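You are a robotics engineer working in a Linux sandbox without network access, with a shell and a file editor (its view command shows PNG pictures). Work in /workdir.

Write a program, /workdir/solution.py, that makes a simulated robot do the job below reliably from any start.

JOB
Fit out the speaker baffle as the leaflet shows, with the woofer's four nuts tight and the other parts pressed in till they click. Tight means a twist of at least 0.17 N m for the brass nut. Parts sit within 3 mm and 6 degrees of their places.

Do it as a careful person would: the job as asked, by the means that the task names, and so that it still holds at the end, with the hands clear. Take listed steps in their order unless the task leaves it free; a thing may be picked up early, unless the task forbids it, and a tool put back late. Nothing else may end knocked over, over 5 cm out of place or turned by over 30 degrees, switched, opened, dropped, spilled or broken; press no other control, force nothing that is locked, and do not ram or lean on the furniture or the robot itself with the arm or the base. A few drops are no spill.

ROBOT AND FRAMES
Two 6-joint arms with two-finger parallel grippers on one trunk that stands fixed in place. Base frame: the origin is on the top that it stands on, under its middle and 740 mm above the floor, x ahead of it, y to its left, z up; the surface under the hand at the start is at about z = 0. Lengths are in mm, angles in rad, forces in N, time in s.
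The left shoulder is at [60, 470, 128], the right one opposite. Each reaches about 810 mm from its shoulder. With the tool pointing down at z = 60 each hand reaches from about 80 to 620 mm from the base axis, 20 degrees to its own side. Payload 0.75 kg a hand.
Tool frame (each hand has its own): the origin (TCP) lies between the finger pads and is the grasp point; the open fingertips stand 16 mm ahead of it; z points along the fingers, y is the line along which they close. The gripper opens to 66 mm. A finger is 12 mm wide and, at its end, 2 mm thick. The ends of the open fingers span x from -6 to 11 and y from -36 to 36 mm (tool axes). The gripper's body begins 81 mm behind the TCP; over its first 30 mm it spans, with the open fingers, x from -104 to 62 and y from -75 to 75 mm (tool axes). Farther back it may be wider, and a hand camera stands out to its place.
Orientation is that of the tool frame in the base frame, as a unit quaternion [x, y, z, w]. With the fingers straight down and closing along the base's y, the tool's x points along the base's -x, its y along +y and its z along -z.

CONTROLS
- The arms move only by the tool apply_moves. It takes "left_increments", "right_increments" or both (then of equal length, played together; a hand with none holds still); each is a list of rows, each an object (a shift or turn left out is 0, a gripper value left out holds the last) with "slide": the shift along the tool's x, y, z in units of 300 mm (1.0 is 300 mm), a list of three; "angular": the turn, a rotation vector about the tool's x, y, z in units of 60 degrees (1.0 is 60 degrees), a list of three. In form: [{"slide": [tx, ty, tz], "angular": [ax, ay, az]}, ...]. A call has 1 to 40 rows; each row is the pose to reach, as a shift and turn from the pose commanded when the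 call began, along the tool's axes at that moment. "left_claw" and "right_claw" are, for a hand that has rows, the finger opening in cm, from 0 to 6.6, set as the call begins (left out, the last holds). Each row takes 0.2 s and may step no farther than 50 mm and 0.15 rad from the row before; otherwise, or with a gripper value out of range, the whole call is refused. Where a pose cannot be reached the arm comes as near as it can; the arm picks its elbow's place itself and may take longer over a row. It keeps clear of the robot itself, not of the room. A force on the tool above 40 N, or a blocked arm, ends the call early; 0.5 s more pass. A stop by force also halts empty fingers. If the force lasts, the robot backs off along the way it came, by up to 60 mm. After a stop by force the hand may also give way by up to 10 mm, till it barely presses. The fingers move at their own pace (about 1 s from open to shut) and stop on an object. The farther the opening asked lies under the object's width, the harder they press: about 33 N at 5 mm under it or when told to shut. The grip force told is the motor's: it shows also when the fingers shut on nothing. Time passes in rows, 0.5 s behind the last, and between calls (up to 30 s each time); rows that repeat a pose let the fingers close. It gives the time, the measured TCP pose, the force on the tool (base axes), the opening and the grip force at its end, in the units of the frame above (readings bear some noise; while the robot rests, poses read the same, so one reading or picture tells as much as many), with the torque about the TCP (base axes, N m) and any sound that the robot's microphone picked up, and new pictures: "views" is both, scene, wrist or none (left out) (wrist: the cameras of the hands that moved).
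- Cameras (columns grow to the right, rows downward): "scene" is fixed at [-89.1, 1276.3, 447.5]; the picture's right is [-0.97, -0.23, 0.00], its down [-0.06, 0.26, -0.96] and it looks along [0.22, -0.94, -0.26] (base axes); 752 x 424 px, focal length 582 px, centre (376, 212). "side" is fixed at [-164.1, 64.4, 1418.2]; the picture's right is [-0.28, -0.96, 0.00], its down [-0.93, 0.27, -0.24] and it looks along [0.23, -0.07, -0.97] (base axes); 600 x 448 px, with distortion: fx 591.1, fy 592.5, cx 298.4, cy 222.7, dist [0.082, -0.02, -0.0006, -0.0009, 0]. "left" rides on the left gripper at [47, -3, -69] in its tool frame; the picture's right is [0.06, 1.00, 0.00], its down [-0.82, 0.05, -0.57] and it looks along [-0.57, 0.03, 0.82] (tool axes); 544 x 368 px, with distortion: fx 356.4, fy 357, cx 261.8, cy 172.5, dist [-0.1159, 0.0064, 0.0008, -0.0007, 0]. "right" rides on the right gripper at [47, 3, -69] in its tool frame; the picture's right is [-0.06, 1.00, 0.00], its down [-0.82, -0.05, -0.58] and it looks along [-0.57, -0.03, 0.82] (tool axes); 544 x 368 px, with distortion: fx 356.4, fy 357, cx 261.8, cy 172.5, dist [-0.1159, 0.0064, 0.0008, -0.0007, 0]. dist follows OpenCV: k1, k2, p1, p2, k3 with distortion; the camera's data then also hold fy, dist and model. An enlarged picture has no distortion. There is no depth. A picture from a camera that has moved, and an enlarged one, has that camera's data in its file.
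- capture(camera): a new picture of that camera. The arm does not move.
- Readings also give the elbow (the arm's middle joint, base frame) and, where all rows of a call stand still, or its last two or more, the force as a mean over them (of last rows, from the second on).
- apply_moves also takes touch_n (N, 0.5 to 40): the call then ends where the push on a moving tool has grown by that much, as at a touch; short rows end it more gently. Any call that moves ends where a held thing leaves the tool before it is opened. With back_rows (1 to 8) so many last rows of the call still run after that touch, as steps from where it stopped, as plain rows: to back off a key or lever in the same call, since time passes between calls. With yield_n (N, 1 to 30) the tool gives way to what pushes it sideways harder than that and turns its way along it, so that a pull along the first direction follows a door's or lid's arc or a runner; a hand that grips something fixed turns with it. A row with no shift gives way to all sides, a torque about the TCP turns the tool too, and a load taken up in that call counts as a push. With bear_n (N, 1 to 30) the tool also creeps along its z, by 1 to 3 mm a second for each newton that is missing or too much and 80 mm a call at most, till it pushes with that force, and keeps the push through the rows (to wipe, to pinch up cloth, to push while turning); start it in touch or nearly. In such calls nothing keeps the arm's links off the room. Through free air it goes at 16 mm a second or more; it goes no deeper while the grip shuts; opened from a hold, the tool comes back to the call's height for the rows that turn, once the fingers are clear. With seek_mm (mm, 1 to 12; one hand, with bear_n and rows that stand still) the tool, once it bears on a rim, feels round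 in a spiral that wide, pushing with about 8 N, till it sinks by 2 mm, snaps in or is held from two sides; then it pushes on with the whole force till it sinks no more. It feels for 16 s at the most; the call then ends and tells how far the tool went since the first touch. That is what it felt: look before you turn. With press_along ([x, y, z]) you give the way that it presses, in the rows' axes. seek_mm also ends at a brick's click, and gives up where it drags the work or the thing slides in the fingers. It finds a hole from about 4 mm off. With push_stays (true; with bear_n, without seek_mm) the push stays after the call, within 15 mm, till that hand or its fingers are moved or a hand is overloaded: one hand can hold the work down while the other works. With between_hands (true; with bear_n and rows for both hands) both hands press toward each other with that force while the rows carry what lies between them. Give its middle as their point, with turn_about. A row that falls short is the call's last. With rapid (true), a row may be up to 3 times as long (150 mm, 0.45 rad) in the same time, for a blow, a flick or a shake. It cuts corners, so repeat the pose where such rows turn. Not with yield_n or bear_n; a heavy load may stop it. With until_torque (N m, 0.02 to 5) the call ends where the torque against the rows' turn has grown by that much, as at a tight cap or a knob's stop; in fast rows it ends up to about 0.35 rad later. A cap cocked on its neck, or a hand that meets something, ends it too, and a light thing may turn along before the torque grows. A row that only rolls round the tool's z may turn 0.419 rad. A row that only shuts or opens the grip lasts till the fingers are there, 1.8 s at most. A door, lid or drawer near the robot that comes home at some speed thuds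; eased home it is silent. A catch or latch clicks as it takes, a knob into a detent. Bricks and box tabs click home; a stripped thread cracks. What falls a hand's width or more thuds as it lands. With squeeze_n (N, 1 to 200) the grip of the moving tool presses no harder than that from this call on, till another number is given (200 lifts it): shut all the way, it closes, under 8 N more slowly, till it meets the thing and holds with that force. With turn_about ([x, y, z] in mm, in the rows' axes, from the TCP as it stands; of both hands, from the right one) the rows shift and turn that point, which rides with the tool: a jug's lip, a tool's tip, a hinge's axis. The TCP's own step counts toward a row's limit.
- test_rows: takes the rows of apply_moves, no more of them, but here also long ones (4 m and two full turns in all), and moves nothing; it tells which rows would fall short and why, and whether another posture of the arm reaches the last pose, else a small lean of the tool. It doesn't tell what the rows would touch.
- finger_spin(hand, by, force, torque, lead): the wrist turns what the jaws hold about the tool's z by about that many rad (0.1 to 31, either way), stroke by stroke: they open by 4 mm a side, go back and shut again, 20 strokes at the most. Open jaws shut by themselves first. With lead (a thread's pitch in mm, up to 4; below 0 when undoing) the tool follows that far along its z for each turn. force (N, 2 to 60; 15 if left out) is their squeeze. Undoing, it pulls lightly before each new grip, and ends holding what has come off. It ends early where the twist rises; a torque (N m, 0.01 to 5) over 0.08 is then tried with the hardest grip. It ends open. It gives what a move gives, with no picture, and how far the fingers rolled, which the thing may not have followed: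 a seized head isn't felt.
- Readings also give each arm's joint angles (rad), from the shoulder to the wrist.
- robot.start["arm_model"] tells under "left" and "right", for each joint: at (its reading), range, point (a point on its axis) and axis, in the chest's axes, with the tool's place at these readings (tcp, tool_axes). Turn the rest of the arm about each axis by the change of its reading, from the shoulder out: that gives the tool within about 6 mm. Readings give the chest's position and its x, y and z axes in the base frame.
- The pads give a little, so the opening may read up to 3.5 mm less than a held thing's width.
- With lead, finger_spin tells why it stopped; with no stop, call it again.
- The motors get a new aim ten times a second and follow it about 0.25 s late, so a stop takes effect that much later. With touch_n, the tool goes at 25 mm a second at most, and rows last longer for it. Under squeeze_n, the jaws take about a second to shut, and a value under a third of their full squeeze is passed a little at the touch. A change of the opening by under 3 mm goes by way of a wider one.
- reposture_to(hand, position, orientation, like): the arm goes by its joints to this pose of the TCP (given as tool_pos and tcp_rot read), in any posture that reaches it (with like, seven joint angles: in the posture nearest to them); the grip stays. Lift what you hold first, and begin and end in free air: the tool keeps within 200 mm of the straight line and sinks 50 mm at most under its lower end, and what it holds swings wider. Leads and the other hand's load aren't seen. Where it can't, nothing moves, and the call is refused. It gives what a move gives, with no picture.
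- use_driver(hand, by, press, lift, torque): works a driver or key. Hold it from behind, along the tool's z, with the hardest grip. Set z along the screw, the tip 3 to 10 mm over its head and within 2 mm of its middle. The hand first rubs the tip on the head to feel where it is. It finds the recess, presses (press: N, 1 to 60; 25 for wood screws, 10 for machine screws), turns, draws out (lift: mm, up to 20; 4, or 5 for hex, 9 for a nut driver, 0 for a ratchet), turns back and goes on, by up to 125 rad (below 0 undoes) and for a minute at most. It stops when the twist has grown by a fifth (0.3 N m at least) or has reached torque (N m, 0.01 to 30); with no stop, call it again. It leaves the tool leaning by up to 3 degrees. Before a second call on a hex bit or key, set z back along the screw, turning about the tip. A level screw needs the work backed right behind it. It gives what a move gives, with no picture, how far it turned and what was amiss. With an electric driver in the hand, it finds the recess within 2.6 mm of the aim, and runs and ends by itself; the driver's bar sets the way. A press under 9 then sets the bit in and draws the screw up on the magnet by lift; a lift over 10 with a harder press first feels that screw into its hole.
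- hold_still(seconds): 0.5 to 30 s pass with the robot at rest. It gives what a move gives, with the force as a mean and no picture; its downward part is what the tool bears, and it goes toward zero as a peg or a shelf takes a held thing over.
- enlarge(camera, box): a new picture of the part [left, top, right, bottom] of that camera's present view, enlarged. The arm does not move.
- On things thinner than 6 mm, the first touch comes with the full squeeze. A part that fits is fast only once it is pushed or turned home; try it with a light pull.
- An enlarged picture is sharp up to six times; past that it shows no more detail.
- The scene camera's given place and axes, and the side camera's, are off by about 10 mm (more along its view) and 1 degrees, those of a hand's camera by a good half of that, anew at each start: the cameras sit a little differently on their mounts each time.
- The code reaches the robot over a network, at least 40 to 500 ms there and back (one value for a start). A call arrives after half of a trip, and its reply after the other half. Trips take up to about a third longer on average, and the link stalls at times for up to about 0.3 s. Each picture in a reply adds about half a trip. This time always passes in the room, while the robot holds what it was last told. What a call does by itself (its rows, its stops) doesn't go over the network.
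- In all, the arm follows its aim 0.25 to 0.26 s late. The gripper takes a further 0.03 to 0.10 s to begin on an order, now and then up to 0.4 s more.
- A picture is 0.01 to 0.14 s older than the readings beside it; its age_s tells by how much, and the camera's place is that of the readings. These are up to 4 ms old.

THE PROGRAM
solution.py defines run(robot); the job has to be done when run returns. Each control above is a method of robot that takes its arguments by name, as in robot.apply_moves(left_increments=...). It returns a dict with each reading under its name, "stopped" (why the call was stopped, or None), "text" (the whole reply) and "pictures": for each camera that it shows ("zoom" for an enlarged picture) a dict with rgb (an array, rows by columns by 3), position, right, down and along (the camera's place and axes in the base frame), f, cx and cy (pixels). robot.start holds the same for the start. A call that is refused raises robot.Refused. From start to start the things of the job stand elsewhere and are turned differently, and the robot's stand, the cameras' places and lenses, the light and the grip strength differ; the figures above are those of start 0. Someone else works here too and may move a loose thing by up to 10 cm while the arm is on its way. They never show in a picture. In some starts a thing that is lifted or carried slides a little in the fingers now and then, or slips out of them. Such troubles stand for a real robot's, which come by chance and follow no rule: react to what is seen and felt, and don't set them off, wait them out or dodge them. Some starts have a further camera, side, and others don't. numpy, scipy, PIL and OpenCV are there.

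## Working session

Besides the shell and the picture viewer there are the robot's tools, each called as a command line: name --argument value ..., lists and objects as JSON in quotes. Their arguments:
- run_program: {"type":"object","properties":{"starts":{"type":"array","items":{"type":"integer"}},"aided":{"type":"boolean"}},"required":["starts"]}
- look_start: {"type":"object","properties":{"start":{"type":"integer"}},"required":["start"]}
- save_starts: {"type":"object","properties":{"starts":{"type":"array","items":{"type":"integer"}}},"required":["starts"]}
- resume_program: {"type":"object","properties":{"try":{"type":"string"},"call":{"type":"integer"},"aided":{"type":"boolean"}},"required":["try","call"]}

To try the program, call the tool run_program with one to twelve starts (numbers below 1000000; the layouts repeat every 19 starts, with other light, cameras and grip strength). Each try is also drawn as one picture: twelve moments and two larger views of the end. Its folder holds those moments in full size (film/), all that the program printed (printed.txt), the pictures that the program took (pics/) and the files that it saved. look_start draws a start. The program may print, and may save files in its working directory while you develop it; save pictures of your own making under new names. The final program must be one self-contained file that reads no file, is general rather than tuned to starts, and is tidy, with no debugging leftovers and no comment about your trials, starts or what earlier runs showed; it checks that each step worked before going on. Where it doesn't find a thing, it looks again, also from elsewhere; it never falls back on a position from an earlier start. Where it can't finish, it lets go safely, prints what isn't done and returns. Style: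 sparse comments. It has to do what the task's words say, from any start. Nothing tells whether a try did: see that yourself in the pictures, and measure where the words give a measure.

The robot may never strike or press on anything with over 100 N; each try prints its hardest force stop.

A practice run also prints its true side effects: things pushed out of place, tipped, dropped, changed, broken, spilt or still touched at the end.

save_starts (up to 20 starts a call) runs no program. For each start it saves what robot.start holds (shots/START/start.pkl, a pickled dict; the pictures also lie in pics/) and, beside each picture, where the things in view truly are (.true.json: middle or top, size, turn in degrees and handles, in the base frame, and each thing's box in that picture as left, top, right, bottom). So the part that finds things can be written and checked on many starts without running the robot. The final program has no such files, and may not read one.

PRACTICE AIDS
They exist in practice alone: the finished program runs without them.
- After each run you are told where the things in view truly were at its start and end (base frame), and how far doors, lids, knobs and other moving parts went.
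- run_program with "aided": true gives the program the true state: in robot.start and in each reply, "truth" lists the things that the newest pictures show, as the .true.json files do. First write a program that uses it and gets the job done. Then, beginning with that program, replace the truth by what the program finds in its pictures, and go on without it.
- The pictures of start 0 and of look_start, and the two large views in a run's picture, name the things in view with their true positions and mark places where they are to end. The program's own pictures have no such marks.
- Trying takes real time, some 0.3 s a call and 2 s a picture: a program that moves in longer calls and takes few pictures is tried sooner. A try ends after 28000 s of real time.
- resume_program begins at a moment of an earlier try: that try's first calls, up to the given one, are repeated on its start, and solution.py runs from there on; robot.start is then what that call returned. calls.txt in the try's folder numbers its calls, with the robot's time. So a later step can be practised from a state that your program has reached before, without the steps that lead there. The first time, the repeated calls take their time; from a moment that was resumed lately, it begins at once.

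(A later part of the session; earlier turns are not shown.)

```bash
cd /workdir; cat src/a_math.py src/b_shape.py src/c_kin.py src/d_view.py src/e_kinds.py
```

```text
"""Fits out the speaker baffle as its leaflet shows. Lengths are in mm, angles in rad."""
import contextlib
import functools
import itertools
import math
from collections import namedtuple

import cv2
import numpy as np
from scipy import ndimage, optimize
from scipy.spatial.transform import Rotation

cv2.setNumThreads(1)

DEG = math.pi / 180
EX, EY, UP = np.eye(3)


def vec(*values):
    return np.array(values, float)


def norm(v):
    return float(np.linalg.norm(v))


def unit(v):
    return v / max(norm(v), 1e-9)


def wrap(angle, period=2 * math.pi):
    return (angle + period / 2) % period - period / 2


def angle_between(a, b):
    return math.acos(np.clip(unit(a) @ unit(b), -1, 1))


def spin(rotvec):
    return cv2.Rodrigues(np.asarray(rotvec, float))[0]


def rotvec_of(matrix):
    return Rotation.from_matrix(matrix).as_rotvec()


def swing(a, b):
    """The shortest rotation that takes direction a to direction b."""
    axis = np.cross(a, b)
    if norm(axis) < 1e-9:
        axis = np.cross(a, EX if abs(a[0]) < 0.9 else EY)
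    return spin(unit(axis) * angle_between(a, b))


class Pose:
    def __init__(self, R=None, p=(0, 0, 0)):
        self.R = np.eye(3) if R is None else R
        self.p = np.array(p, float)

    def __matmul__(self, other):
        if isinstance(other, Pose):
            return Pose(self.R @ other.R, self.R @ other.p + self.p)
        return np.asarray(other, float) @ self.R.T + self.p

    def inv(self):
        return Pose(self.R.T, -self.R.T @ self.p)

    def shifted(self, shift):
        return Pose(self.R, self.p + shift)

    def nudged(self, step):
        return Pose(spin(step[3:]) @ self.R, self.p + step[:3])

    def minus(self, other):
        return np.r_[self.p - other.p, rotvec_of(self.R @ other.R.T)]

    @property
    def axis(self):
        return self.R[:, 2]

    @property
    def yaw(self):
        return math.atan2(self.R[1, 0] - self.R[0, 1], self.R[0, 0] + self.R[1, 1])

    @property
    def tilt(self):
        return angle_between(self.axis, UP)


def flat(x, y, z, yaw=0.0):
    return Pose(spin(UP * yaw), (x, y, z))


def corner_gap(a, b):
    """The distance from a corner, from the distances beyond its two faces."""
    return np.hypot(np.maximum(a, 0), np.maximum(b, 0)) + np.minimum(np.maximum(a, b), 0)


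class Shape:
    """A thing's edges and the solids that hide them, in its own frame (z up, foot at z = 0)."""

    def __init__(self):
        self.points, self.tangents = np.zeros((0, 3)), np.zeros((0, 3))
        self.barrels, self.rods, self.blocks = [], [], []

    def edge(self, points, tangents):
        self.points = np.vstack([self.points, points])
        self.tangents = np.vstack([self.tangents, np.broadcast_to(tangents, np.shape(points))])
        return self

    def line(self, a, b, pitch=3.0):
        a, b = np.array(a, float), np.array(b, float)
        n = max(2, round(norm(b - a) / pitch))
        return self.edge(a + np.outer((np.arange(n) + 0.5) / n, b - a), unit(b - a))

    def ring(self, r, z, at=(0, 0), pitch=3.0):
        a = np.linspace(0, 2 * math.pi, max(8, round(2 * math.pi * r / pitch)), endpoint=False)
        c, s = np.cos(a), np.sin(a)
        return self.edge(np.c_[at[0] + r * c, at[1] + r * s, z + 0 * a], np.c_[-s, c, 0 * a])

    def frame(self, half, z, at=(0, 0), pitch=3.0):
        corners = [(at[0] + i * half[0], at[1] + j * half[1], z) for i, j in ((1, 1), (-1, 1), (-1, -1), (1, -1))]
        for a, b in zip(corners, corners[1:] + corners[:1]):
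            self.line(a, b, pitch)
        return self

    def rod(self, r, z0, z1, at=(0, 0), rims=(0, 1), pitch=3.0):
        self.rods.append((*at, r, z0, z1))
        self.barrels.append((*at, r, z0, z1, pitch))
        for end in rims:
            self.ring(r, (z0, z1)[end], at, pitch)
        return self

    def block(self, half, z0, z1, at=(0, 0), rims=(0, 1), pitch=3.0):
        self.blocks.append((at[0] - half[0], at[1] - half[1], z0, at[0] + half[0], at[1] + half[1], z1))
        for end in rims:
            self.frame(half, (z0, z1)[end], at, pitch)
        if z1 - z0 > 10:
            for i, j in itertools.product((-1, 1), repeat=2):
                x, y = at[0] + i * half[0], at[1] + j * half[1]
                self.line((x, y, z0 + 1), (x, y, z1 - 1), pitch)
        return self

    def outline(self, eye):
        """Edge points and tangents that an eye at this place sees."""
        points, tangents = [self.points], [self.tangents]
        for x, y, r, z0, z1, pitch in self.barrels:
            d = math.hypot(eye[0] - x, eye[1] - y)
            n = int((z1 - z0) / pitch)
            if n and d > r and math.sqrt(d * d - r * r) > 0.2 * abs(eye[2] - z1):
                z = z0 + (np.arange(n) + 0.5) / n * (z1 - z0)
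                for side in (-1, 1):
                    a = math.atan2(eye[1] - y, eye[0] - x) + side * math.acos(r / d)
                    points.append(np.c_[np.full(n, x + r * math.cos(a)), np.full(n, y + r * math.sin(a)), z])
                    tangents.append(np.tile(UP, (n, 1)))
        points, tangents = np.vstack(points), np.vstack(tangents)
        seen = ~self.hides(points, eye, -0.15)
        return points[seen], tangents[seen]

    def hides(self, points, eye, margin):
        """Which points lie behind the solids, grown by the margin."""
        ray = eye - points
        ray = np.where(np.abs(ray) < 1e-6, 1e-6, ray)
        hidden = np.zeros(len(points), bool)
        if self.rods:
            x, y, r, z0, z1 = np.array(self.rods).T[:, :, None]
            dx, dy = points[:, 0] - x, points[:, 1] - y
            a = ray[:, 0] ** 2 + ray[:, 1] ** 2
            mid = -(dx * ray[:, 0] + dy * ray[:, 1]) / a
            half = np.sqrt(np.maximum(mid ** 2 - (dx ** 2 + dy ** 2 - (r + margin) ** 2) / a, 0))
            s0, s1 = (z0 - margin - points[:, 2]) / ray[:, 2], (z1 + margin - points[:, 2]) / ray[:, 2]
            enter = np.maximum(np.maximum(mid - half, np.minimum(s0, s1)), 0)
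            hidden |= (enter < np.minimum(np.minimum(mid + half, np.maximum(s0, s1)), 1)).any(0)
        for box in self.blocks:
            s0, s1 = (np.array(box[:3]) - margin - points) / ray, (np.array(box[3:]) + margin - points) / ray
            hidden |= np.maximum(np.minimum(s0, s1).max(1), 0) < np.minimum(np.maximum(s0, s1).min(1), 1)
        return hidden

    def distance(self, points):
        """Each point's distance from the solids, negative inside."""
        x0, y0, z0, x1, y1, z1, r = np.array([(x, y, z0, x, y, z1, r) for x, y, r, z0, z1 in self.rods]
                                             + [(*box, 0) for box in self.blocks]).T[:, :, None]
        x, y, z = points.T
        level = corner_gap(np.maximum(x0 - x, x - x1), np.maximum(y0 - y, y - y1)) - r
        return corner_gap(level, np.maximum(z0 - z, z - z1)).min(0)


class Linkage:
    """One arm's kinematics: waist, shoulder, elbow, forearm roll, wrist pitch, wrist roll."""

    JOINTS = [0, 1, 3, 4, 5, 6]

    def __init__(self, model, chest):
        points = np.array(model['point']) + chest
        self.shoulder = points[1]
        self.upper = norm(points[3] - points[1])
        self.fore = norm(points[5] - points[3])
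        self.hand = norm(np.add(model['tcp'], chest) - points[5])
        self.crank = angle_between(points[3] - points[1], UP) * np.sign(model['at'][1] + 0.2) - model['at'][1]
        mirror = np.sign(model['axis'][0][2])
        self.signs = vec(mirror, 1, 1, mirror, 1, mirror)
        self.limits = np.sort(np.array(model['range'])[self.JOINTS] * self.signs[:, None], axis=1)

    def links(self, q):
        """Elbow, wrist, the joints' axes and the tool's pose."""
        waist = spin(UP * q[0])
        elbow = self.shoulder + waist @ vec(math.sin(q[1] + self.crank), 0, math.cos(q[1] + self.crank)) * self.upper
        fore = waist @ spin(EY * (q[1] + q[2]))
        wrist = elbow + fore[:, 2] * self.fore
        rolled = fore @ spin(UP * q[3])
        R = rolled @ spin(EY * q[4]) @ spin(UP * q[5])
        axes = np.array([UP, waist[:, 1], waist[:, 1], fore[:, 2], rolled[:, 1], R[:, 2]])
        return elbow, wrist, axes, Pose(R, wrist + R[:, 2] * self.hand)

    def forward(self, q):
        return self.links(q)[3]

    def inverse(self, tool, margin=0.0):
        """Joint angles, elbow up, or None where the pose is out of reach."""
        d = tool.p - tool.axis * self.hand - self.shoulder
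        span = norm(d)
        if not abs(self.upper - self.fore) < span < self.upper + self.fore:
            return None
        q = np.zeros(6)
        q[0] = math.atan2(d[1], d[0])
        inner = math.acos((self.upper ** 2 + span ** 2 - self.fore ** 2) / (2 * self.upper * span))
        q[1] = angle_between(d, UP) - inner - self.crank
        q[2] = math.acos((span ** 2 - self.upper ** 2 - self.fore ** 2) / (2 * self.upper * self.fore)) + self.crank
        M = (spin(UP * q[0]) @ spin(EY * (q[1] + q[2]))).T @ tool.R
        q[3:] = math.atan2(M[1, 2], M[0, 2]), math.acos(np.clip(M[2, 2], -1, 1)), math.atan2(M[2, 1], -M[2, 0])
        inside = (q >= self.limits[:, 0] + margin).all() and (q <= self.limits[:, 1] - margin).all()
        return q if inside else None


class View:
    """A picture with its lens, its camera's pose and the pixels that the fingers cover."""

    def __init__(self, picture, pose):
        self.rgb, self.pose = picture['rgb'], pose
        self.f = vec(picture['f'], picture.get('fy', picture['f']))
        self.centre = vec(picture['cx'], picture['cy']) - 0.5
        self.dist = np.array(picture.get('dist', np.zeros(5)), float)
        self.size = vec(*self.rgb.shape[1::-1])
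        self.blind = np.zeros(self.rgb.shape[:2], np.uint8)

    @property
    @functools.lru_cache(4)
    def tone(self):
        return np.sqrt(self.rgb.astype(np.float32) + 4) * 16

    def lens(self, local):
        xy = local[..., :2] / np.maximum(local[..., 2:], 1.0)
        x, y = xy[..., 0], xy[..., 1]
        r2 = np.minimum(x * x + y * y, 2.0)
        k1, k2, p1, p2, _ = self.dist
        gain = 1 + k1 * r2 + k2 * r2 * r2
        bent = [x * gain + 2 * p1 * x * y + p2 * (r2 + 2 * x * x), y * gain + 2 * p2 * x * y + p1 * (r2 + 2 * y * y)]
        return np.stack(bent, -1) * self.f + self.centre

    def pixels(self, points):
        return self.lens((points - self.pose.p) @ self.pose.R)

    def rays(self, pixels):
        xy = (np.reshape(pixels, (-1, 1, 2)) - self.centre) / self.f
        xy = cv2.undistortPoints(xy, np.eye(3), self.dist)[:, 0]
        return np.c_[xy, np.ones(len(xy))] @ self.pose.R.T

    def ground(self, pixels, z):
        rays = self.rays(pixels)
        return self.pose.p + rays * ((z - self.pose.p[2]) / np.minimum(rays[:, 2:], -0.05))

    def grain(self, point):
        """Millimetres a pixel at that point."""
        return (point - self.pose.p) @ self.pose.axis / self.f[0]

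    def cover(self, points):
        hull = cv2.convexHull(np.clip(self.pixels(points), -2e4, 2e4).round().astype(np.int32))
        cv2.fillConvexPoly(self.blind, hull, 1)

    def sees(self, pixels, margin=2):
        inside = ((pixels > margin) & (pixels < self.size - 1 - margin)).all(-1)
        i = np.where(inside[..., None], pixels, 0).round().astype(int)
        return inside & (self.blind[i[..., 1], i[..., 0]] == 0)

    def sample(self, image, pixels):
        pixels = pixels.astype(np.float32)
        return cv2.remap(image, pixels[..., 0], pixels[..., 1], cv2.INTER_LINEAR, borderMode=cv2.BORDER_REPLICATE)

    def colours(self, points):
        """The logarithms of red, green and blue at those of the points that are in view."""
        pixels = self.pixels(points)
        x, y = pixels[self.sees(pixels)].round().astype(int).T
        return np.log(self.rgb[y, x] + 8.0)

    def discoloured(self, kind, pose):
        """Whether a part of a bright colour fails to show that colour there."""
        colours = self.colours(pose @ (0.85 * kind.shape.points + UP * 0.075 * kind.height))
        return kind.tint in (BRASS, COPPER) and len(colours) > 0 and np.percentile(colours @ kind.tint, 80) < 0.45

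    def edges(self, pieces, pose, others=()):
        """The visible edge points of rigidly joined pieces, their pixels and their directions there."""
        placed = [(shape, pose @ place) for shape, place in pieces]
        all_points, all_tangents = [], []
        for shape, place in placed:
            points, tangents = shape.outline(place.inv() @ self.pose.p)
            points, tangents = place @ points, tangents @ place.R.T
            seen = self.sees(self.pixels(points))
            for other, at in placed + list(others):
                if other is not shape or at is not place:
                    back = at.inv()
                    seen &= ~other.hides(back @ points, back @ self.pose.p, 0.7)
            all_points.append(points[seen])
            all_tangents.append(tangents[seen])
        points = np.vstack(all_points)
        pixels = self.pixels(points)
        along = self.pixels(points + 0.01 * np.vstack(all_tangents)) - pixels
        return points, pixels, along / (np.linalg.norm(along, axis=1, keepdims=True) + 1e-12)

    def steps(self, pixels, along, span):
        """Offsets and strengths of the picture's edges across each model edge."""
        across = along[:, ::-1] * (1, -1)
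        offsets = np.arange(-span - 2, span + 3)
        line = pixels[:, None] + offsets[:, None] * across[:, None]
        tones = [self.sample(self.tone, line + k * along[:, None]) for k in (-1.5, 0, 1.5)]
        tone = sum(tones) / 3
        step = np.linalg.norm(tone[:, 2:] - tone[:, :-2], axis=2) / 3.46
        askew = (np.linalg.norm(tones[2] - tones[0], axis=2)[:, 2:-2] / 5.2) ** 2
        a, b, c = step[:, :-2], step[:, 1:-1], step[:, 2:]
        peak = (b >= a) & (b > c) & self.sees(line[:, 2:-2], 1)
        where = offsets[2:-2] + 0.5 * (a - c) / np.minimum(a - 2 * b + c, -1e-6) * peak
        return across, where, peak * sum(b ** 2 / (b ** 2 + 3 * askew + soft ** 2) for soft in (2, 6)) / 2

    def fit(self, pieces, pose, spans, trust, others=(), prior=None):
        """Pulls a model's edges onto the picture's; trust is the information matrix of the prior pose."""
        prior = prior or pose
        for span in spans:
            points, pixels, along = self.edges(pieces, pose, others)
            if len(points) < 8:
                return Fit(pose, 0.0, 0, np.zeros((6, 6)))
            across, where, power = self.steps(pixels, along, span)
            pull = np.stack([((self.pixels(points + 0.01 * e) - pixels) * across).sum(1) / 0.01 for e in np.eye(3)], 1)
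            J = np.hstack([pull, np.cross(points - pose.p, pull)])
            step, off = np.zeros(6), pose.minus(prior)
            for sigma in np.geomspace(span / 2, max(span / 6, 0.6), 5):
                miss = where - (J @ step)[:, None]
                near = power * np.exp(-0.5 * (miss / sigma) ** 2)
                total = near.sum(1)
                weight = total / (total + 0.2) / (sigma ** 2 + 1)
                info = J.T @ (J * weight[:, None])
                error = (near * miss).sum(1) / (total + 1e-9)
                step += np.linalg.solve(info + trust, J.T @ (weight * error) - trust @ (off + step))
            pose = pose.nudged(step)
        hits = (power * np.exp(-0.5 * ((where - (J @ step)[:, None]) / (span / 3)) ** 2)).max(1)
        return Fit(pose, hits.mean(), len(points), info)

    def plan(self, image, centre, half, cell):
        """The image as it lies on the level plane through centre, in cells, and which of them are in view."""
        steps = np.arange(-half, half + 1) * cell
        pixels = self.pixels(centre + np.stack(np.broadcast_arrays(steps, steps[:, None], 0), -1))
        blur = 0.4 * cell * self.f[0] / max(norm(centre - self.pose.p), 100)
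        return self.sample(cv2.GaussianBlur(image, (0, 0), min(blur, 2.5)), pixels), self.sees(pixels)

    def ridges(self, centre, half, cell):
        """The doubled directions of the edges on that plane, and where it is in view."""
        tone, seen = self.plan(self.tone, centre, half, cell)
        seen = cv2.erode(seen.astype(np.uint8), np.ones((3, 3)))
        gx, gy = cv2.Sobel(tone, -1, 1, 0) / 8, cv2.Sobel(tone, -1, 0, 1) / 8
        scale = seen / ((gx * gx + gy * gy).sum(2) + 25)
        maps = np.dstack([(gy * gy - gx * gx).sum(2) * scale, -2 * (gx * gy).sum(2) * scale, seen])
        return cv2.GaussianBlur(maps.astype(np.float32), (0, 0), 0.8)


def cast(points, eye, centre):
    """Where points appear on the level plane through centre, from there."""
    rays = points - eye
    return (eye - centre + rays * (centre[2] - eye[2]) / np.minimum(rays[:, 2:], -20))[:, :2]


def stencil_of(shape, pose, eye, centre, half, cell):
    """The counterpart of a view's ridges for a model."""
    points, tangents = shape.outline(pose.inv() @ eye)
    a, b = cast(pose @ points, eye, centre), cast(pose @ (points + 0.01 * tangents), eye, centre)
    turn = 2 * np.arctan2(*(b - a).T[::-1])
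    x, y = np.clip(np.round(a / cell).astype(int) + half, 0, 2 * half).T
    stencil = np.zeros((2 * half + 1, 2 * half + 1, 3), np.float32)
    np.add.at(stencil, (y, x), np.c_[np.cos(turn), np.sin(turn), np.full(len(turn), -0.15)])
    return stencil


def slide(views, kind, poses, centre, reach, cell):
    """Shifts each pose over the bench, by up to reach, to where its edges fit the views best; the best first."""
    half, w = math.ceil((kind.radius + 0.7 * kind.height) / cell), round(reach / cell)
    maps = [view.ridges(centre, half + w, cell) for view in views]
    shape = kind.shape if cell < 1 else kind.rough
    play = np.ones((3, 3) if len(views) > 1 else (1, 1))
    found = []
    for pose in poses:
        score = sum(cv2.dilate(cv2.matchTemplate(ridges, stencil_of(shape, pose, view.pose.p, centre, half, cell), cv2.TM_CCORR), play)
                    for view, ridges in zip(views, maps))
        _, best, _, (x, y) = cv2.minMaxLoc(score)
        found.append((best, pose.shifted(vec(x - w, y - w, 0) * cell)))
    return [pose for _, pose in sorted(found, key=lambda f: -f[0])]


Fit = namedtuple('Fit', 'pose share count info')


def merit(fit, par=0.33):
    return (fit.share - par) * fit.count


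def trust_of(shift, turn, axes=np.eye(3)):
    """An information matrix from the spreads of shift (mm) and turn (degrees) along these axes."""
    root = np.kron(np.eye(2), axes) / np.r_[np.broadcast_to(shift, 3), np.broadcast_to(turn, 3) * DEG]
    return root @ root.T


def consensus(pose, fits, trust):
    """The pose that agrees best with several fits."""
    pull = sum(fit.info @ fit.pose.minus(pose) for fit in fits)
    return pose.nudged(np.linalg.solve(sum(fit.info for fit in fits) + trust, pull))


BOARD_TOP, PANEL, STUD, PLATE = 9.0, 24.0, 16.0, 11.0
CORNERS = [(-53, -53), (53, 53), (53, -53), (-53, 53)]
LETTERING = [
    [(-13.1, -2.7), (-13.1, 2.7)], [(-11.4, -1.5), (-11.4, 1.5)], [(-8.6, -1.5), (-8.6, 1.5)],
    [(-7.1, 2.7), (-5.7, -2.7), (-4.4, 2.5), (-3.1, -2.7), (-1.7, 2.7)],
    [(2.9, 2.7), (1.2, -1), (4.7, -1)], [(3.8, 0.7), (3.8, -2.7)],
    [(6.1, -2.7), (6.1, 2.5), (8.5, 2.5)], [(8, 0), (9.1, -2.7)], [(10.1, 2.5), (13.1, 2.5), (11.3, -2.7)]]
# Mixes of log red, green and blue in which a part stands out from the bench.
BRASS, COPPER, BLUE, GREEN = (0.3, 0.7, -1), (1.6, -1.3, -0.3), (-1, 0, 1), (-1, 1.3, -0.3)
DARK, GREY, LIGHT = (-0.33, -0.33, -0.33), (-0.13, -0.13, -0.13), (0.9, 0.7, 0)


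class Kind:
    """A sort of thing. Grips are (turn, width) of the jaws about its axis, tips is how high over its foot
    the fingertips stop, rests are the tilts at which it may lie, period is its turn of symmetry (None if round)."""

    def __init__(self, name, shape, grips=(), tips=0, tint=None, rests=(0,), period=None, rough=None):
        self.name, self.shape, self.tips, self.tint, self.rests, self.period = name, shape, tips, tint, rests, period
        self.grips = [(turn, grips) for turn in range(0, 360, 15)] if np.isscalar(grips) else grips
        self.height = max([rod[4] for rod in shape.rods] + [block[5] for block in shape.blocks])
        self.radius = np.hypot(*shape.points[:, :2].T).max()
        self.size = max(self.radius, self.height / 2)
        self.alone, self.rough = [(shape, Pose())], rough or shape


def lathe(*rods):
    shape = Shape()
    for rod in rods:
        shape.rod(*rod, pitch=1.5)
    return shape


def baffle_shape():
    shape = Shape().block((160, 95), 0, PANEL)
    for r, at in ((52, (-82, 0)), (17.2, (42, 60)), (21.7, (34, -12))):
        shape.ring(r, PANEL, at, 2)
    for x, y in CORNERS:
        shape.rod(2.5, PANEL, PANEL + STUD, (x - 82, y), (), 1).ring(1.7, PANEL + STUD, (x - 82, y), 0.7)
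    return shape


def woofer_shape():
    shape = Shape().block((62, 62), 0, 3, pitch=2).ring(52, 3, pitch=2)
    for at in CORNERS:
        shape.ring(3.3, 3, at, 1.5)
    shape.rod(27.3, 36, 53, pitch=2).rod(24.8, 53, 58, rims=(1,), pitch=2)
    shape.rods += [(0, 0, 46, 3, 10), (0, 0, 38, 10, 20), (0, 0, 29, 20, 35)]
    return shape


def crossover_shape():
    shape = Shape().block((27, 87), 0, PLATE, pitch=2)
    shape.rod(4.9, PLATE, 26, (0, 63.5), (1,), 1.5).rod(3.4, PLATE, 22, (0, 17.9), (1,), 1.5)
    for y, r in ((-19, 11.1), (-48, 8.2)):
        shape.rod(r + 3, PLATE, 18.1, (0, y), (1,), 2).ring(r, 18.1, (0, y), 2)
    return shape.block((23, 8.9), PLATE, 15.8, (0, -75.1), (1,), 2).frame((20.1, 6.2), 15.8, (0, -75.1), 2)


def coil_shape(r, height, bore):
    shape = lathe((r, 0, 2), (r - 1.2, 2, height - 2), (r, height - 2, height))
    return shape.ring(bore, height, pitch=1).ring(bore, 0, pitch=1)


def capacitor_shape(r, height):
    return lathe((r, 0, 9.2), (r, 9.2, height - 0.8)).ring(r - 2.1, height, pitch=1.5)


def nut_shape():
    shape = Shape().rod(7.6, 0, 5.6, pitch=1).rod(10.85, 6.8, 16.2, rims=(0,), pitch=1).rod(10.33, 16.2, 17, rims=(1,), pitch=1)
    return shape.ring(2.85, 17, pitch=0.7).ring(3.88, 0, pitch=0.7)


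def port_shape():
    return lathe((17, 0, 13.7), (20, 13.7, 16.7), (17, 16.7, 66)).ring(14.5, 66, pitch=1.5).ring(14.5, 0, pitch=1.5)


def tweeter_shape():
    return lathe((21.5, 0, 9.9), (26, 9.9, 12.8), (18.3, 12.8, 27.8), (16.9, 27.8, 31))


def resistor_shape():
    shape = Shape().block((20, 6), 0, 15, pitch=1.5)
    for stroke in LETTERING:
        for a, b in zip(stroke, stroke[1:]):
            side = np.cross(unit(vec(*b, 0) - vec(*a, 0)), UP) * 0.4
            shape.line(vec(*a, 15) + side, vec(*b, 15) + side, 2.5).line(vec(*a, 15) - side, vec(*b, 15) - side, 2.5)
    return shape


def leaflet_shape():
    shape = Shape().line((-210, 0, 0), (210, 0, 0), 5)
    shape.blocks.append((-210, 0, -60, 210, 150, 300))
    return shape.line((-210, 0, 0), (-210, 0, 100)).line((210, 0, 0), (210, 0, 100))


LEAFLET = Kind('leaflet', leaflet_shape())
BOARD = Kind('board', Shape().block((380, 125), 0, BOARD_TOP, pitch=6))
BAFFLE = Kind('baffle', baffle_shape())
WOOFER = Kind('woofer', woofer_shape(), 54.6, 37, DARK, (0,), math.pi / 2)
NUT = Kind('brass nut', nut_shape(), 21.6, 5, BRASS, (0, 90, 180))
PORT = Kind('port tube', port_shape(), 34, 22, GREY, (0, 93, 180))
TWEETER = Kind('tweeter', tweeter_shape(), 36.6, 16, GREY, (0, 180))
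CROSSOVER = Kind('crossover board', crossover_shape(), [(90, 54), (270, 54)], 3, GREEN, (0,), 2 * math.pi)
LARGE_COIL = Kind('large coil', coil_shape(21, 22, 5.1), 42, 4, COPPER, (0, 90))
SMALL_COIL = Kind('small coil', coil_shape(15, 18, 3.65), 30, 4, COPPER, (0, 90))
RESISTOR = Kind('resistor', resistor_shape(), [(0, 12), (180, 12), (90, 40), (270, 40)], 8.5, LIGHT,
                (0, 90, 180), math.pi, Shape().block((20, 6), 0, 15, pitch=1.5))
SMALL_CAPACITOR = Kind('small capacitor', capacitor_shape(8, 26), 16, 12, BRASS, (0, 90, 180))
LARGE_CAPACITOR = Kind('large capacitor', capacitor_shape(11, 34), 22, 12, BLUE, (0, 90, 180))

# What carries a part, its place on that, and how far above the place it meets its hole, post or stud.
Slot = namedtuple('Slot', 'kind carrier place travel')
STEPS = [
    Slot(WOOFER, BAFFLE, flat(-82, 0, PANEL), STUD),
    *[Slot(NUT, BAFFLE, flat(x - 82, y, PANEL + 7), STUD - 7) for x, y in CORNERS],
    Slot(PORT, BAFFLE, flat(42, 60, PANEL - 13.7), 13.7),
    Slot(TWEETER, BAFFLE, flat(34, -12, PANEL - 9.9), 9.9),
    Slot(CROSSOVER, BAFFLE, flat(120, 0, PANEL), 9),
    Slot(LARGE_COIL, CROSSOVER, flat(0, 63.5, PLATE), 15),
    Slot(SMALL_COIL, CROSSOVER, flat(0, 17.9, PLATE), 11),
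    Slot(RESISTOR, CROSSOVER, flat(0, -75.1, PLATE), 4.8),
    Slot(SMALL_CAPACITOR, CROSSOVER, flat(0, -48, PLATE), 7.1),
    Slot(LARGE_CAPACITOR, CROSSOVER, flat(0, -19, PLATE), 7.1),
]
UNCLIPPED, BULKY = (WOOFER, NUT), (WOOFER, CROSSOVER)
COILS, CAPACITORS = (LARGE_COIL, SMALL_COIL), (LARGE_CAPACITOR, SMALL_CAPACITOR)


class Thing:
    """A part on the bench; seat is its pose on the baffle once it is fitted, turned is how far a nut is run down,
    moves is how often it has been set down elsewhere."""

    def __init__(self, kind, pose):
        self.kind, self.pose, self.seat = kind, pose, None
        self.turned, self.moves, self.askew = 0.0, 0, False

    @property
    def middle(self):
        return self.pose @ (UP * self.kind.height / 2)

    def facing(self, eye):
        """How squarely an end of the part faces that point."""
        return abs(unit(eye - self.middle) @ self.pose.axis)

    def bounds(self, margin):
        points = self.pose @ self.kind.shape.points
        return np.array(list(itertools.product(*zip(points.min(0) - margin, points.max(0) + margin))))
```

```bash
cd /workdir; cat src/f_arm.py src/g_bench.py
```

```text
TIP, OPEN = 15.7, 66.0
DOWN = np.diag([-1.0, 1.0, -1.0])
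HOUSING = [(-60, -112), (-72, -108), (-85, -105), (-95, -100), (-106, -95), (-112, -106), (-118, -118), (-85, -140)]
BODY = np.array([(x, y, z) for x, z in HOUSING for y in range(-24, 25, 12)]
                + [(x, y, z) for x, z in ((50, -72), (62, -85), (50, -98)) for y in (-12, 0, 12)]
                + [(x, y, -81) for x in range(-35, 30, 16) for y in range(-75, 76, 15)]
                + [(x, y, -105) for x in (-35, 0, 28) for y in (-75, -40, 0, 40, 75)], float)


class Setback(Exception):
    """A step went wrong and is to be tried anew."""


class Astray(Setback):
    """The baffle is not where it was."""


def aim(yaw, lean=0.0):
    """A tool orientation: a lean above zero lifts the camera's side."""
    return spin(UP * yaw) @ DOWN @ spin(EY * lean)


def finger_points(opening, side, depths, margin=0.0):
    return np.array([(x, side * y, TIP + margin - d) for d in depths
                     for x in (-1 - 0.37 * d - margin, 3, 8.8 + 0.2 * d + margin)
                     for y in (opening / 2 + 0.06 * d - margin, opening / 2 + 1.9 + 0.44 * d + margin)])


@functools.cache
def gripper_points(opening):
    depths = (0, 4, 9, 15, 22, 30, 40, 52, 65)
    return np.vstack([finger_points(opening, -1, depths), finger_points(opening, 1, depths), BODY])


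def finger_shape(opening):
    shape = Shape()
    for side in (-1, 1):
        y = opening / 2 - 0.1
        near, far, outer = vec(8.8, y, TIP), vec(-1, y, TIP), vec(8.8, y + 1.9, TIP)
        for a, b in ((near, far), (far, far + vec(-13, 3.5, -35)), (outer, outer + vec(4.4, 9.7, -22))):
            shape.line((a + (b - a) * 0.1) * (1, side, 1), (a + (b - a) * 0.9) * (1, side, 1), 1.2)
    return shape


def increments(poses):
    return [{'slide': (pose.p / 300).tolist(), 'angular': (rotvec_of(pose.R) / (60 * DEG)).tolist()} for pose in poses]


class Arm:
    """Moves one arm by its true, calibrated tool pose."""

    SLACK = vec(3.2, 14, 8, 2.2, 4.5, 3.2) * 1e-3
    STIFFNESS = vec(100, 250, 250, 30, 60, 10) * 1e3
    # Errors: base shift (3), joint offsets (6), sag of elbow and wrist, camera shift (3) and turn (3).
    TYPICAL = np.r_[np.zeros(9), 0.1 * DEG, 0.15 * DEG, np.zeros(6)]
    SPREAD = np.r_[1, 1, 1.5, vec(1, 0.5, 0.6, 2, 2, 2.5, 0.08, 0.25) * DEG, 5, 5, 6, np.full(3, 0.4 * DEG)]

    def __init__(self, robot, side):
        self.robot, self.side = robot, side
        self.linkage = Linkage(robot.start['arm_model'][side], vec(*robot.start['chest position']))
        self.errors, self.prior, self.trust = self.TYPICAL.copy(), self.TYPICAL.copy(), np.diag(self.SPREAD ** -2)
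        self.lag, self.load, self.held, self.snaps, self.pops = np.zeros(6), None, None, 0, 0
        self.read(robot.start)
        self.lens = picture = robot.start['pictures'][side]
        axes = Rotation.from_matrix(np.column_stack([picture['right'], picture['down'], picture['along']]))
        self.mount = self.linkage.forward(self.q).inv() @ Pose(axes.as_matrix(), picture['position'])

    def read(self, reply):
        self.q = np.array(reply[self.side + '_joint angles'])[Linkage.JOINTS] * self.linkage.signs
        finer = self.linkage.inverse(Pose(self.linkage.forward(self.q).R, reply[self.side + '_tool_pos']))
        if finer is not None and np.abs(finer - self.q).max() < 0.01:
            self.q = finer
        self.opening, self.force = reply[self.side + '_grip_width'], vec(*reply[self.side + '_contact_force'])

    def bend(self, q, errors):
        elbow, wrist, axes, tool = self.linkage.links(q)
        hand = (wrist + tool.p) / 2
        moments = [np.cross(0.4 * (wrist - elbow) + hand - elbow, -UP), np.cross(hand - wrist, -UP)]
        torques = 9.81e-3 * vec(0, 0, moments[0] @ axes[2], moments[1] @ axes[3], moments[1] @ axes[4], 0)
        return errors[3:9] + torques * errors[[9, 9, 9, 10, 10, 10]]

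    def tool_at(self, q, errors=None):
        errors = self.errors if errors is None else errors
        return self.linkage.forward(q + self.bend(q, errors)).shifted(errors[:3])

    def camera_at(self, q, errors=None):
        errors = self.errors if errors is None else errors
        return self.tool_at(q, errors) @ self.mount.nudged(errors[11:])

    @property
    def tool(self):
        return self.tool_at(self.q)

    @property
    def eye(self):
        return self.mount.nudged(self.errors[11:])

    def solve(self, tool, margin=0.0):
        q = self.linkage.inverse(tool.shifted(-self.errors[:3]), margin)
        return None if q is None else q - self.bend(q, self.errors)

    def reaches(self, tool):
        """Whether the arm gets there with some play left, and clear of itself."""
        tool = tool.shifted(-self.errors[:3])
        q = self.linkage.inverse(tool, 0.1)
        if q is None or q[4] < 0.25 or q[2] - self.linkage.crank < 0.25 or abs(q[3]) > 1.5:
            return False
        elbow, wrist, _, _ = self.linkage.links(q)
        points = tool @ BODY
        for a, b in ((self.linkage.shoulder, elbow), (elbow, wrist)):
            nearest = a + np.outer(np.clip((points - a) @ (b - a) / norm(b - a) ** 2, 0, 1), b - a)
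            if np.linalg.norm(points - nearest, axis=1).min() < 55:
                return False
        return True

    def span(self, points):
        """How far out from the shoulder the points lie."""
        return np.linalg.norm((points - self.linkage.shoulder)[..., :2], axis=-1)

    def overload(self, tool, part):
        """By how much the shoulder reaches out too far to lift the part; only the woofer weighs enough."""
        lever = self.span(tool.p - 0.73 * self.linkage.hand * tool.axis)
        return lever - 520 if part and part.kind is WOOFER else -math.inf

    def call(self, control, **args):
        try:
            reply = getattr(self.robot, control)(**args)
        except self.robot.Refused as refusal:
            log('REFUSED', refusal)
            raise Setback(str(refusal)) from None
        heard = reply.get('heard') or ''
        self.snaps, self.pops = self.snaps + heard.count('snap'), self.pops + heard.count('pop')
        return reply

    def rows(self, poses, claw=None, turn=0.145, **args):
        """Moves through poses given from the commanded one, in steps that the robot takes."""
        rows = []
        for a, b in zip([Pose()] + poses, poses):
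            step = b.minus(a)
            n = math.ceil(max(norm(step[:3]) / 48, norm(step[3:]) / turn, 1))
            rows += [a.nudged(step * i / n) for i in range(1, n + 1)]
        args[self.side + '_increments'] = increments(rows)
        if claw is not None:
            args[self.side + '_claw'] = min(claw, OPEN) / 10
        reply = self.call('apply_moves', **args)
        self.read(reply)
        return reply

    def relative(self, aims):
        """The poses of these joint aims, seen from the commanded one; lag is how far that lies beyond the readings."""
        back = self.linkage.forward(self.q + self.lag).inv()
        return [back @ self.linkage.forward(q) for q in aims]

    def admits(self, tool):
        """Asks the robot whether it lets the hand come that near to its base, and a little nearer."""
        tool = tool.shifted(unit((self.linkage.shoulder - tool.p) * (1, 1, 0)) * 3)
        way = [self.solve(tool.shifted(UP * up - tool.axis * back)) for up, back in ((50, 40), (0, 40), (0, 0))]
        if any(q is None for q in way):
            return False
        way = [self.q + (way[0] - self.q) * s for s in (0.25, 0.5, 0.75)] + way
        return 'short' not in self.call('test_rows', **{self.side + '_increments': increments(self.relative(way))})['text']

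    def command(self, aims, **args):
        reply = self.rows(self.relative(aims), **args)
        self.lag = aims[-1] - self.q
        if reply['stopped'] or 'out of reach' in reply['text']:
            self.lag = np.zeros(6)
        return reply

    def play(self, path, rest=0, bear=None, **args):
        """Runs through joint readings, leading each joint by its dead band; in touch, it bears down with that force more."""
        start, q, lag, aims = self.q, self.q, np.clip(self.lag, -self.SLACK, self.SLACK), []
        before = lag
        for goal in path:
            moves = np.abs(goal - q) > 0.0008
            lag, q = np.where(moves, np.sign(goal - q) * self.SLACK, lag), np.where(moves, goal, q)
            aims.append(q + lag + self.strain(UP * (bear or 0)))
        reply = self.command(aims + aims[-1:] * rest, **args)
        if reply['stopped']:
            raise Setback('the %s hand was stopped' % self.side)
        if 'out of reach' in reply['text']:
            if norm(self.tool.p - self.tool_at(q).p) > 4:
                raise Setback('the %s hand fell short' % self.side)
        elif bear is None:
            log('  crept play', self.side, ((q - start) * 1000).round(), np.sign(before), np.sign(lag), ((q - self.q) * 1000).round(1), len(path), self.load is not None)
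            self.lag = np.where(np.abs(self.q - start) > 0.0025, lag, np.clip(self.lag, -self.SLACK, self.SLACK))

    def joints(self, tool):
        q = self.solve(tool)
        if q is None:
            raise Setback('the %s hand cannot reach there' % self.side)
        return q

    def route(self, start, goal, stride):
        """Joint readings along a straight line."""
        step = goal.minus(start)
        n = math.ceil(max(norm(step[:3]) / stride, norm(step[3:]) / 0.1, 1))
        return [self.joints(start.nudged(step * i / n)) for i in range(1, n + 1)]

    def follow(self, path, rest=1, **args):
        steps = []
        for a, b in zip([self.q] + path, path):
            step = self.linkage.forward(b).minus(self.linkage.forward(a))
            n = math.ceil(max(norm(step[:3]) / 40, norm(step[3:]) / 0.125, 1))
            steps += [a + (b - a) * i / n for i in range(1, n + 1)]
        for i in range(0, len(steps), 32):
            self.play(steps[i:i + 32], rest if i + 32 >= len(steps) else 0, **args)

    def line(self, goal, stride=20, **args):
        self.follow(self.route(self.tool, goal, stride), **args)

    def settle(self, goal, within=1.2, upright=0.5):
        """Corrects the pose till it is near the goal, and tells how near."""
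        for tries_left in range(4, -1, -1):
            miss = goal.minus(self.tool)
            gap = norm(miss[:3] * (1, 1, upright))
            if not tries_left or self.force[2] > 12 or (gap < within and norm(miss[3:]) < 0.012):
                return gap
            self.line(goal, 8)

    def bulk(self):
        """Points of the gripper and its load, in the tool's frame."""
        points = gripper_points(OPEN)
        return np.vstack([points, self.held @ self.load.kind.shape.points[::3]]) if self.load else points

    def lowest(self, tool):
        return (tool @ self.bulk())[:, 2].min()

    def raised(self, tool, level):
        """The pose lifted to clear that level, and drawn in as far as the reach asks."""
        tool = tool.shifted(UP * max(0, level - self.lowest(tool)))
        inward = unit((self.linkage.shoulder - tool.p) * (1, 1, 0))
        for pull in range(0, 120, 5):
            q = self.solve(tool.shifted(inward * pull))
            if q is not None and q[2] - self.linkage.crank > 0.15:
                return tool.shifted(inward * pull)
        return tool

    def crossing(self, goal, level, bow):
        """Joint readings on the way up to that level, across in a bow, and down to the goal."""
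        start = self.tool
        a, b = self.raised(start, level), self.raised(goal, level)
        qa, qb = self.joints(a), self.joints(b)

        def way(n):
            return [self.tool_at(qa + (qb - qa) * s).shifted(EX * bow * math.sin(math.pi * s)) for s in np.linspace(0, 1, n + 1)]

        n = math.ceil(10 * max(max(norm(v.p - u.p) / 38, norm(v.minus(u)[3:]) / 0.12, 0.1) for u, v in itertools.pairwise(way(10))))
        return (self.route(start, a, 25) if a.p[2] > start.p[2] + 1 else [],
                [self.joints(self.raised(tool, level)) for tool in way(n)[1:]],
                self.route(b, goal, 22) if b.p[2] > goal.p[2] + 1 else [])

    def roll(self, to, stride, wait, **args):
        """Turns the last joint alone; tells whether the call was stopped."""
        start = self.q + self.lag
        by = to - start[5]
        n = math.ceil(abs(by) / stride)
        reply = self.rows([Pose()] * wait + [Pose(spin(UP * by * i / n)) for i in range(1, n + 1)], turn=0.415, **args)
        self.lag = np.zeros(6) if reply['stopped'] else np.r_[start[:5], to] - self.q
        return reply['stopped'] or ''

    def strain(self, force):
        """How far the joints give under a force on the tool."""
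        elbow, wrist, axes, tool = self.linkage.links(self.q + self.bend(self.q, self.errors))
        pivots = np.array([self.linkage.shoulder] * 2 + [elbow] + [wrist] * 3)
        return (np.cross(tool.p - pivots, -force) * axes).sum(1) / self.STIFFNESS

    def push(self, force):
        strain = self.strain(UP * force)
        self.command([self.q + strain + np.clip(strain * 3, -self.SLACK, self.SLACK)] * 2)

    def descend(self, goal, guided):
        """Creeps down over the goal and yields the force that it meets; it steers till it is at the guided height."""
        self.play([0.7 * self.q + 0.3 * self.joints(goal.shifted(UP * (self.tool.p[2] - goal.p[2] - 9)))])
        friction, met, sunk = [], 0, 0
        for _ in range(50):
            z = self.tool.p[2]
            here, lower = (self.joints(goal.shifted(UP * (z - goal.p[2] - depth))) for depth in (0, 1))
            step, free = 1.5 * (lower - here), z - goal.p[2] > guided and met < 3
            if met > 3:
                # The joints give aslant, so the way that the tool has sunk under their strain is set straight.
                give = self.strain(UP * 3.5)
                step = give + sunk * (lower - here - give / (z - self.tool_at(self.q + give).p[2]))
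            if self.command([self.q + self.lag + step + 0.3 * free * (here - self.q)])['stopped']:
                raise Setback('the %s hand was stopped' % self.side)
            if free or not friction:
                friction.append(self.force[2])
            sunk = (z - self.tool.p[2]) * (met > 3)
            met = self.force[2] - min(np.median(friction), 4.5)
            log('  crept', self.tool.p - goal.p, 'met', met, felt(self))
            yield met
            if self.force[2] > 32:
                return

    def relax(self, **args):
        self.command([self.q + np.clip(self.lag, -self.SLACK, self.SLACK) / 2], **args)

    def feel_in(self):
        """Feels for the hole, then takes off the strain that this may leave."""
        down = -UP @ self.linkage.forward(self.q).R
        if not self.command([self.q + self.lag] * 5, bear_n=9, seek_mm=4, press_along=down.tolist())['stopped']:
            self.lag = self.strain(self.force)
            self.relax()

    def grip(self, opening):
        self.command([self.q + self.lag], claw=opening)

    def view(self, picture, q=None, opening=None):
        q = self.q if q is None else q
        view = View(picture, self.camera_at(q))
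        for side in (-1, 1):
            view.cover(self.tool_at(q) @ finger_points(opening or self.opening, side, np.arange(0, 65, 8), 0.8))
        trace(self, view, q)
        return view

    def picture(self):
        return self.call('capture', camera=self.side)['pictures'][self.side]

    def look(self, points=None):
        """A new picture, enlarged to the given points."""
        if points is not None:
            whole = View(self.lens, self.camera_at(self.q))
            pixels = np.clip(whole.pixels(points), 0, whole.size)
            size = whole.size * np.clip((np.ptp(pixels, axis=0) / whole.size).max(), 0.2, 1)
            if size[0] < 0.7 * whole.size[0]:
                corner = np.clip((pixels.min(0) + pixels.max(0) - size) / 2, 0, whole.size - size)
                reply = self.call('enlarge', camera=self.side, box=np.r_[corner, corner + size].round().astype(int).tolist())
                return self.view(reply['pictures']['zoom'])
        return self.view(self.picture())

    def viewpoint(self, point, R, distance, rise=6 * DEG):
        """The tool pose from which the camera sees the point a little above the fingers."""
        return Pose(R, point - R @ (self.eye @ (vec(0, -math.sin(rise), math.cos(rise)) * distance)))

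    def find_fingers(self, pictures):
        """Tells from the open fingers' outline how the camera sits."""
        view = View(dict(self.lens, rgb=np.mean([p['rgb'] for p in pictures], axis=0)), self.mount)
        shape = finger_shape(OPEN)
        shade = cv2.GaussianBlur(np.log(view.rgb.max(2).astype(np.float32) + 8), (0, 0), 2)
        shifts = np.array(list(itertools.product(np.arange(-15, 16, 1.5), np.arange(-12, 13, 1.5), np.arange(-18, 19, 2))))
        pixels = view.pixels(shape.points)
        across = (view.pixels(shape.points + shape.tangents) - pixels)[:, ::-1] * (1, -1)
        middles = view.pixels(vec(3, 36, TIP - 10) * np.c_[np.ones(len(pixels)), np.sign(shape.points[:, 1]), np.ones(len(pixels))])
        across *= 4 * np.sign(((pixels - middles) * across).sum(1, keepdims=True)) / np.linalg.norm(across, axis=1, keepdims=True)
        pixels = view.pixels(shape.points + shifts[:, None])
        contrast = np.clip(view.sample(shade, pixels + across) - view.sample(shade, pixels - across), -1, 0.7).mean(1)
        trust = trust_of(self.SPREAD[11:14], self.SPREAD[14:] / DEG)
        fit = view.fit([(shape, Pose())], Pose(p=shifts[contrast.argmax()]), (8, 5, 3, 3), trust, prior=Pose())
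        lever = np.eye(6)
        lever[:3, 3:] = np.cross(self.mount.p, np.eye(3)).T
        self.prior[11:] = self.errors[11:] = (fit.pose.inv() @ self.mount).minus(self.mount)
        self.trust[11:, 11:] = trust + lever.T @ np.linalg.inv(np.linalg.inv(fit.info + trust) + np.linalg.inv(trust_of(0.4, 0.3))) @ lever


Sight = namedtuple('Sight', 'arm q seen weight')


def sight_of(arm, q, view, fit):
    """A measure of the baffle's pose relative to the camera, for the calibration."""
    spread = np.linalg.inv(fit.info + trust_of(50, 20)) * 2 + np.linalg.inv(trust_of(0.5, 0.1))
    return Sight(arm, q, view.pose.inv() @ fit.pose, np.linalg.cholesky(np.linalg.inv(spread)).T)


def calibrate(arms, sights, guess):
    """Finds the arms' errors from sights of the resting baffle; gives its pose."""
    roots = [np.linalg.cholesky(arm.trust).T for arm in arms]

    def misfit(x):
        errors = dict(zip(arms, x[3:].reshape(len(arms), -1)))
        place = flat(x[0], x[1], BOARD_TOP, x[2])
        return np.concatenate([root @ (errors[arm] - arm.prior) for arm, root in zip(arms, roots)]
                              + [s.weight @ (s.arm.camera_at(s.q, errors[s.arm]) @ s.seen).minus(place) for s in sights])

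    x = np.concatenate([guess.p[:2], [guess.yaw]] + [arm.errors for arm in arms])
    scale = np.concatenate([[5, 5, 0.02]] + [Arm.SPREAD] * len(arms))
    for loss in ('linear', 'soft_l1'):
        x = optimize.least_squares(misfit, x, x_scale=scale, loss=loss, f_scale=2, max_nfev=12).x
    log('misfit', np.abs(misfit(x)).mean(), np.abs(misfit(x)).max())
    if np.abs(misfit(x)).mean() > 3:
        raise Setback('the sights of the baffle disagree')
    for arm, errors in zip(arms, x[3:].reshape(len(arms), -1)):
        arm.errors = errors
    return flat(x[0], x[1], BOARD_TOP, x[2])


COMPASS = np.array([(math.cos(a), math.sin(a), 0) for a in np.arange(12) * math.pi / 6] + [(0, 0, 0)])


def attitudes(kind, fineness=5):
    """The orientations in which a part comes to rest."""
    step = min(15 * DEG, fineness / kind.size)
    for tilt in kind.rests:
        turns = [0] if tilt % 180 == 0 and not kind.period else np.arange(0, math.pi / 2 if kind is WOOFER else 2 * math.pi, step)
        yield from (spin(UP * turn) @ spin(EX * tilt * DEG) for turn in turns)


def resting(kind, R, x, y, ground):
    """The pose with that orientation whose middle lies over x, y."""
    middle = R[:, 2] * kind.height / 2
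    return Pose(R, (x - middle[0], y - middle[1], ground - (kind.shape.points @ R[2]).min()))


def untwisted(kind, pose):
    """The same pose of a round part, with its y axis level."""
    if kind.period:
        return pose
    return Pose(spin(UP * math.atan2(pose.axis[1], pose.axis[0])) @ spin(EY * pose.tilt), pose.p)


class Bench:
    """What is known of the things on the bench."""

    def __init__(self, arms):
        self.parts, self.board, self.baffle, self.leaflet = [], None, None, None
        self.fixtures, self.guards, self.tubs = Shape().rod(55, 0, 400, (-10, 0)), Shape(), Shape()
        for arm in arms:
            self.fixtures.rod(100, 0, 9, arm.linkage.shoulder[:2]).rod(65, 0, 170, arm.linkage.shoulder[:2])
            self.guards.rod(116, -50, 85, arm.linkage.shoulder[:2])
        for x in (-493, 493):
            self.tubs.block((92, 168), 0, 84, (x, 205)).block((80, 115), 84, 165, (x, 235))

    @property
    def things(self):
        return self.parts + [thing for thing in (self.baffle, self.board) if thing]

    @property
    def fitted(self):
        return [part for part in self.parts if part.seat]

    @property
    def assembly(self):
        return BAFFLE.alone + [(part.kind.shape, part.seat) for part in self.fitted if part.kind is not NUT]

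    def loose(self, kind):
        return [part for part in self.parts if part.kind is kind and not part.seat]

    def carrier(self, slot):
        return next(thing for thing in self.fitted + [self.baffle] if thing.kind is slot.carrier)

    def move_baffle(self, pose):
        self.baffle.pose = pose
        for part in self.fitted:
            part.pose = pose @ part.seat

    def around(self, point, reach, skip=()):
        return [thing for thing in self.things
                if thing not in skip and norm((thing.middle - point)[:2]) < thing.kind.radius + reach]

    def screens(self, point, skip):
        return [(thing.kind.shape, thing.pose) for thing in self.around(point, 200, [self.board, *skip])]

    def ground(self, points):
        """The height of the surface under each point."""
        plates, height = [(part, BOARD_TOP + PANEL) for part in self.fitted if part.kind in (WOOFER, CROSSOVER)], 0.0
        for thing, foot in [(self.board, 0), (self.baffle, BOARD_TOP)] + plates:
            box = thing.kind.shape.blocks[0]
            height = np.where((np.abs(thing.pose.inv() @ points)[..., :2] < box[3:5]).all(-1), foot + box[5], height)
        return height

    def lay_board(self, pose):
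        """Until it is seen, the leaflet is taken to stand close behind the board."""
        self.board = Thing(BOARD, pose)
        self.leaflet = Thing(LEAFLET, pose @ Pose(spin(EX * -30 * DEG), (0, 150, 2)))

    def leeway(self, points):
        """Each point's gap from the walls, the tubs and the leaflet."""
        if not self.board:
            return np.min([570 - np.abs(points[:, 1]), 430 + 0.57 * points[:, 2] - points[:, 0], points[:, 2] - 150], axis=0)
        local = self.board.pose.inv() @ points
        return np.min([750 - np.abs(local[:, 0]), self.tubs.distance(local),
                       LEAFLET.shape.distance(self.leaflet.pose.inv() @ points) - 3], axis=0)

    def room(self, points, skip=None):
        """The least gap between these points and anything else."""
        gaps = [points[:, 2].min(), self.fixtures.distance(points).min(), self.leeway(points).min()]
        for thing in self.around(points[0], 170, [skip]):
            gaps.append(thing.kind.shape.distance(thing.pose.inv() @ points).min())
        return min(gaps)

    def pinch(self, tool):
        """How far the gripper reaches into the space that the robot keeps free around its bases."""
        return -self.guards.distance(tool @ gripper_points(OPEN)).min()

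    def clearance(self, arm, tool, opening=OPEN, skip=None):
        """The room that the hand has in that pose; below zero where it cannot be there."""
        if not arm.reaches(tool) or self.leeway(arm.linkage.links(arm.solve(tool))[0][None])[0] < 10:
            return -1
        return self.room(tool @ gripper_points(min(opening, OPEN)), skip)

    def holds(self, points):
        """At which of these places a part may lie."""
        points = points * (1, 1, 0) + UP * 12
        x, y, _ = (self.board.pose.inv() @ points).T
        return (np.abs(x) < 600) & (y < 290) & (points[:, 0] > -40) & (self.leeway(points) > 4) & (self.fixtures.distance(points) > 8)

    def area(self, cell):
        grid = self.board.pose @ np.array(list(itertools.product(np.arange(-560, 561, cell), np.arange(-360, 241, cell), [12.0])))
        return grid[self.holds(grid)]

    def spots(self, thing, arm):
        """Free, flat places within the arm's reach where a part can be set down."""
        size = thing.kind.size
        spots = self.area(20 if size < 40 else 12)
        heights, span = self.ground(spots[:, None] + COMPASS * min(size + 12, 38)), arm.span(spots)
        spots[:, 2] = heights.max(1)
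        spots = spots[(np.ptp(heights, axis=1) == 0) & (spots[:, 2] <= BOARD_TOP) & (spots[:, 0] > 90) & (span > 220) & (span < 575)]
        return [spot for spot in spots if self.room(spot + COMPASS * min(size + 25, 60) + UP * 12, thing) > 2]

    def takes(self, thing, pose):
        """Whether a part set down in that pose has room all round."""
        low, high = Thing(thing.kind, pose).bounds(0)[[0, -1]]
        xs, ys = (np.linspace(a, b, math.ceil((b - a) / 20) + 1) for a, b in zip(low[:2], high[:2]))
        return self.room(np.array(list(itertools.product(xs, ys, [low[2] + 12]))), thing) > 8
```

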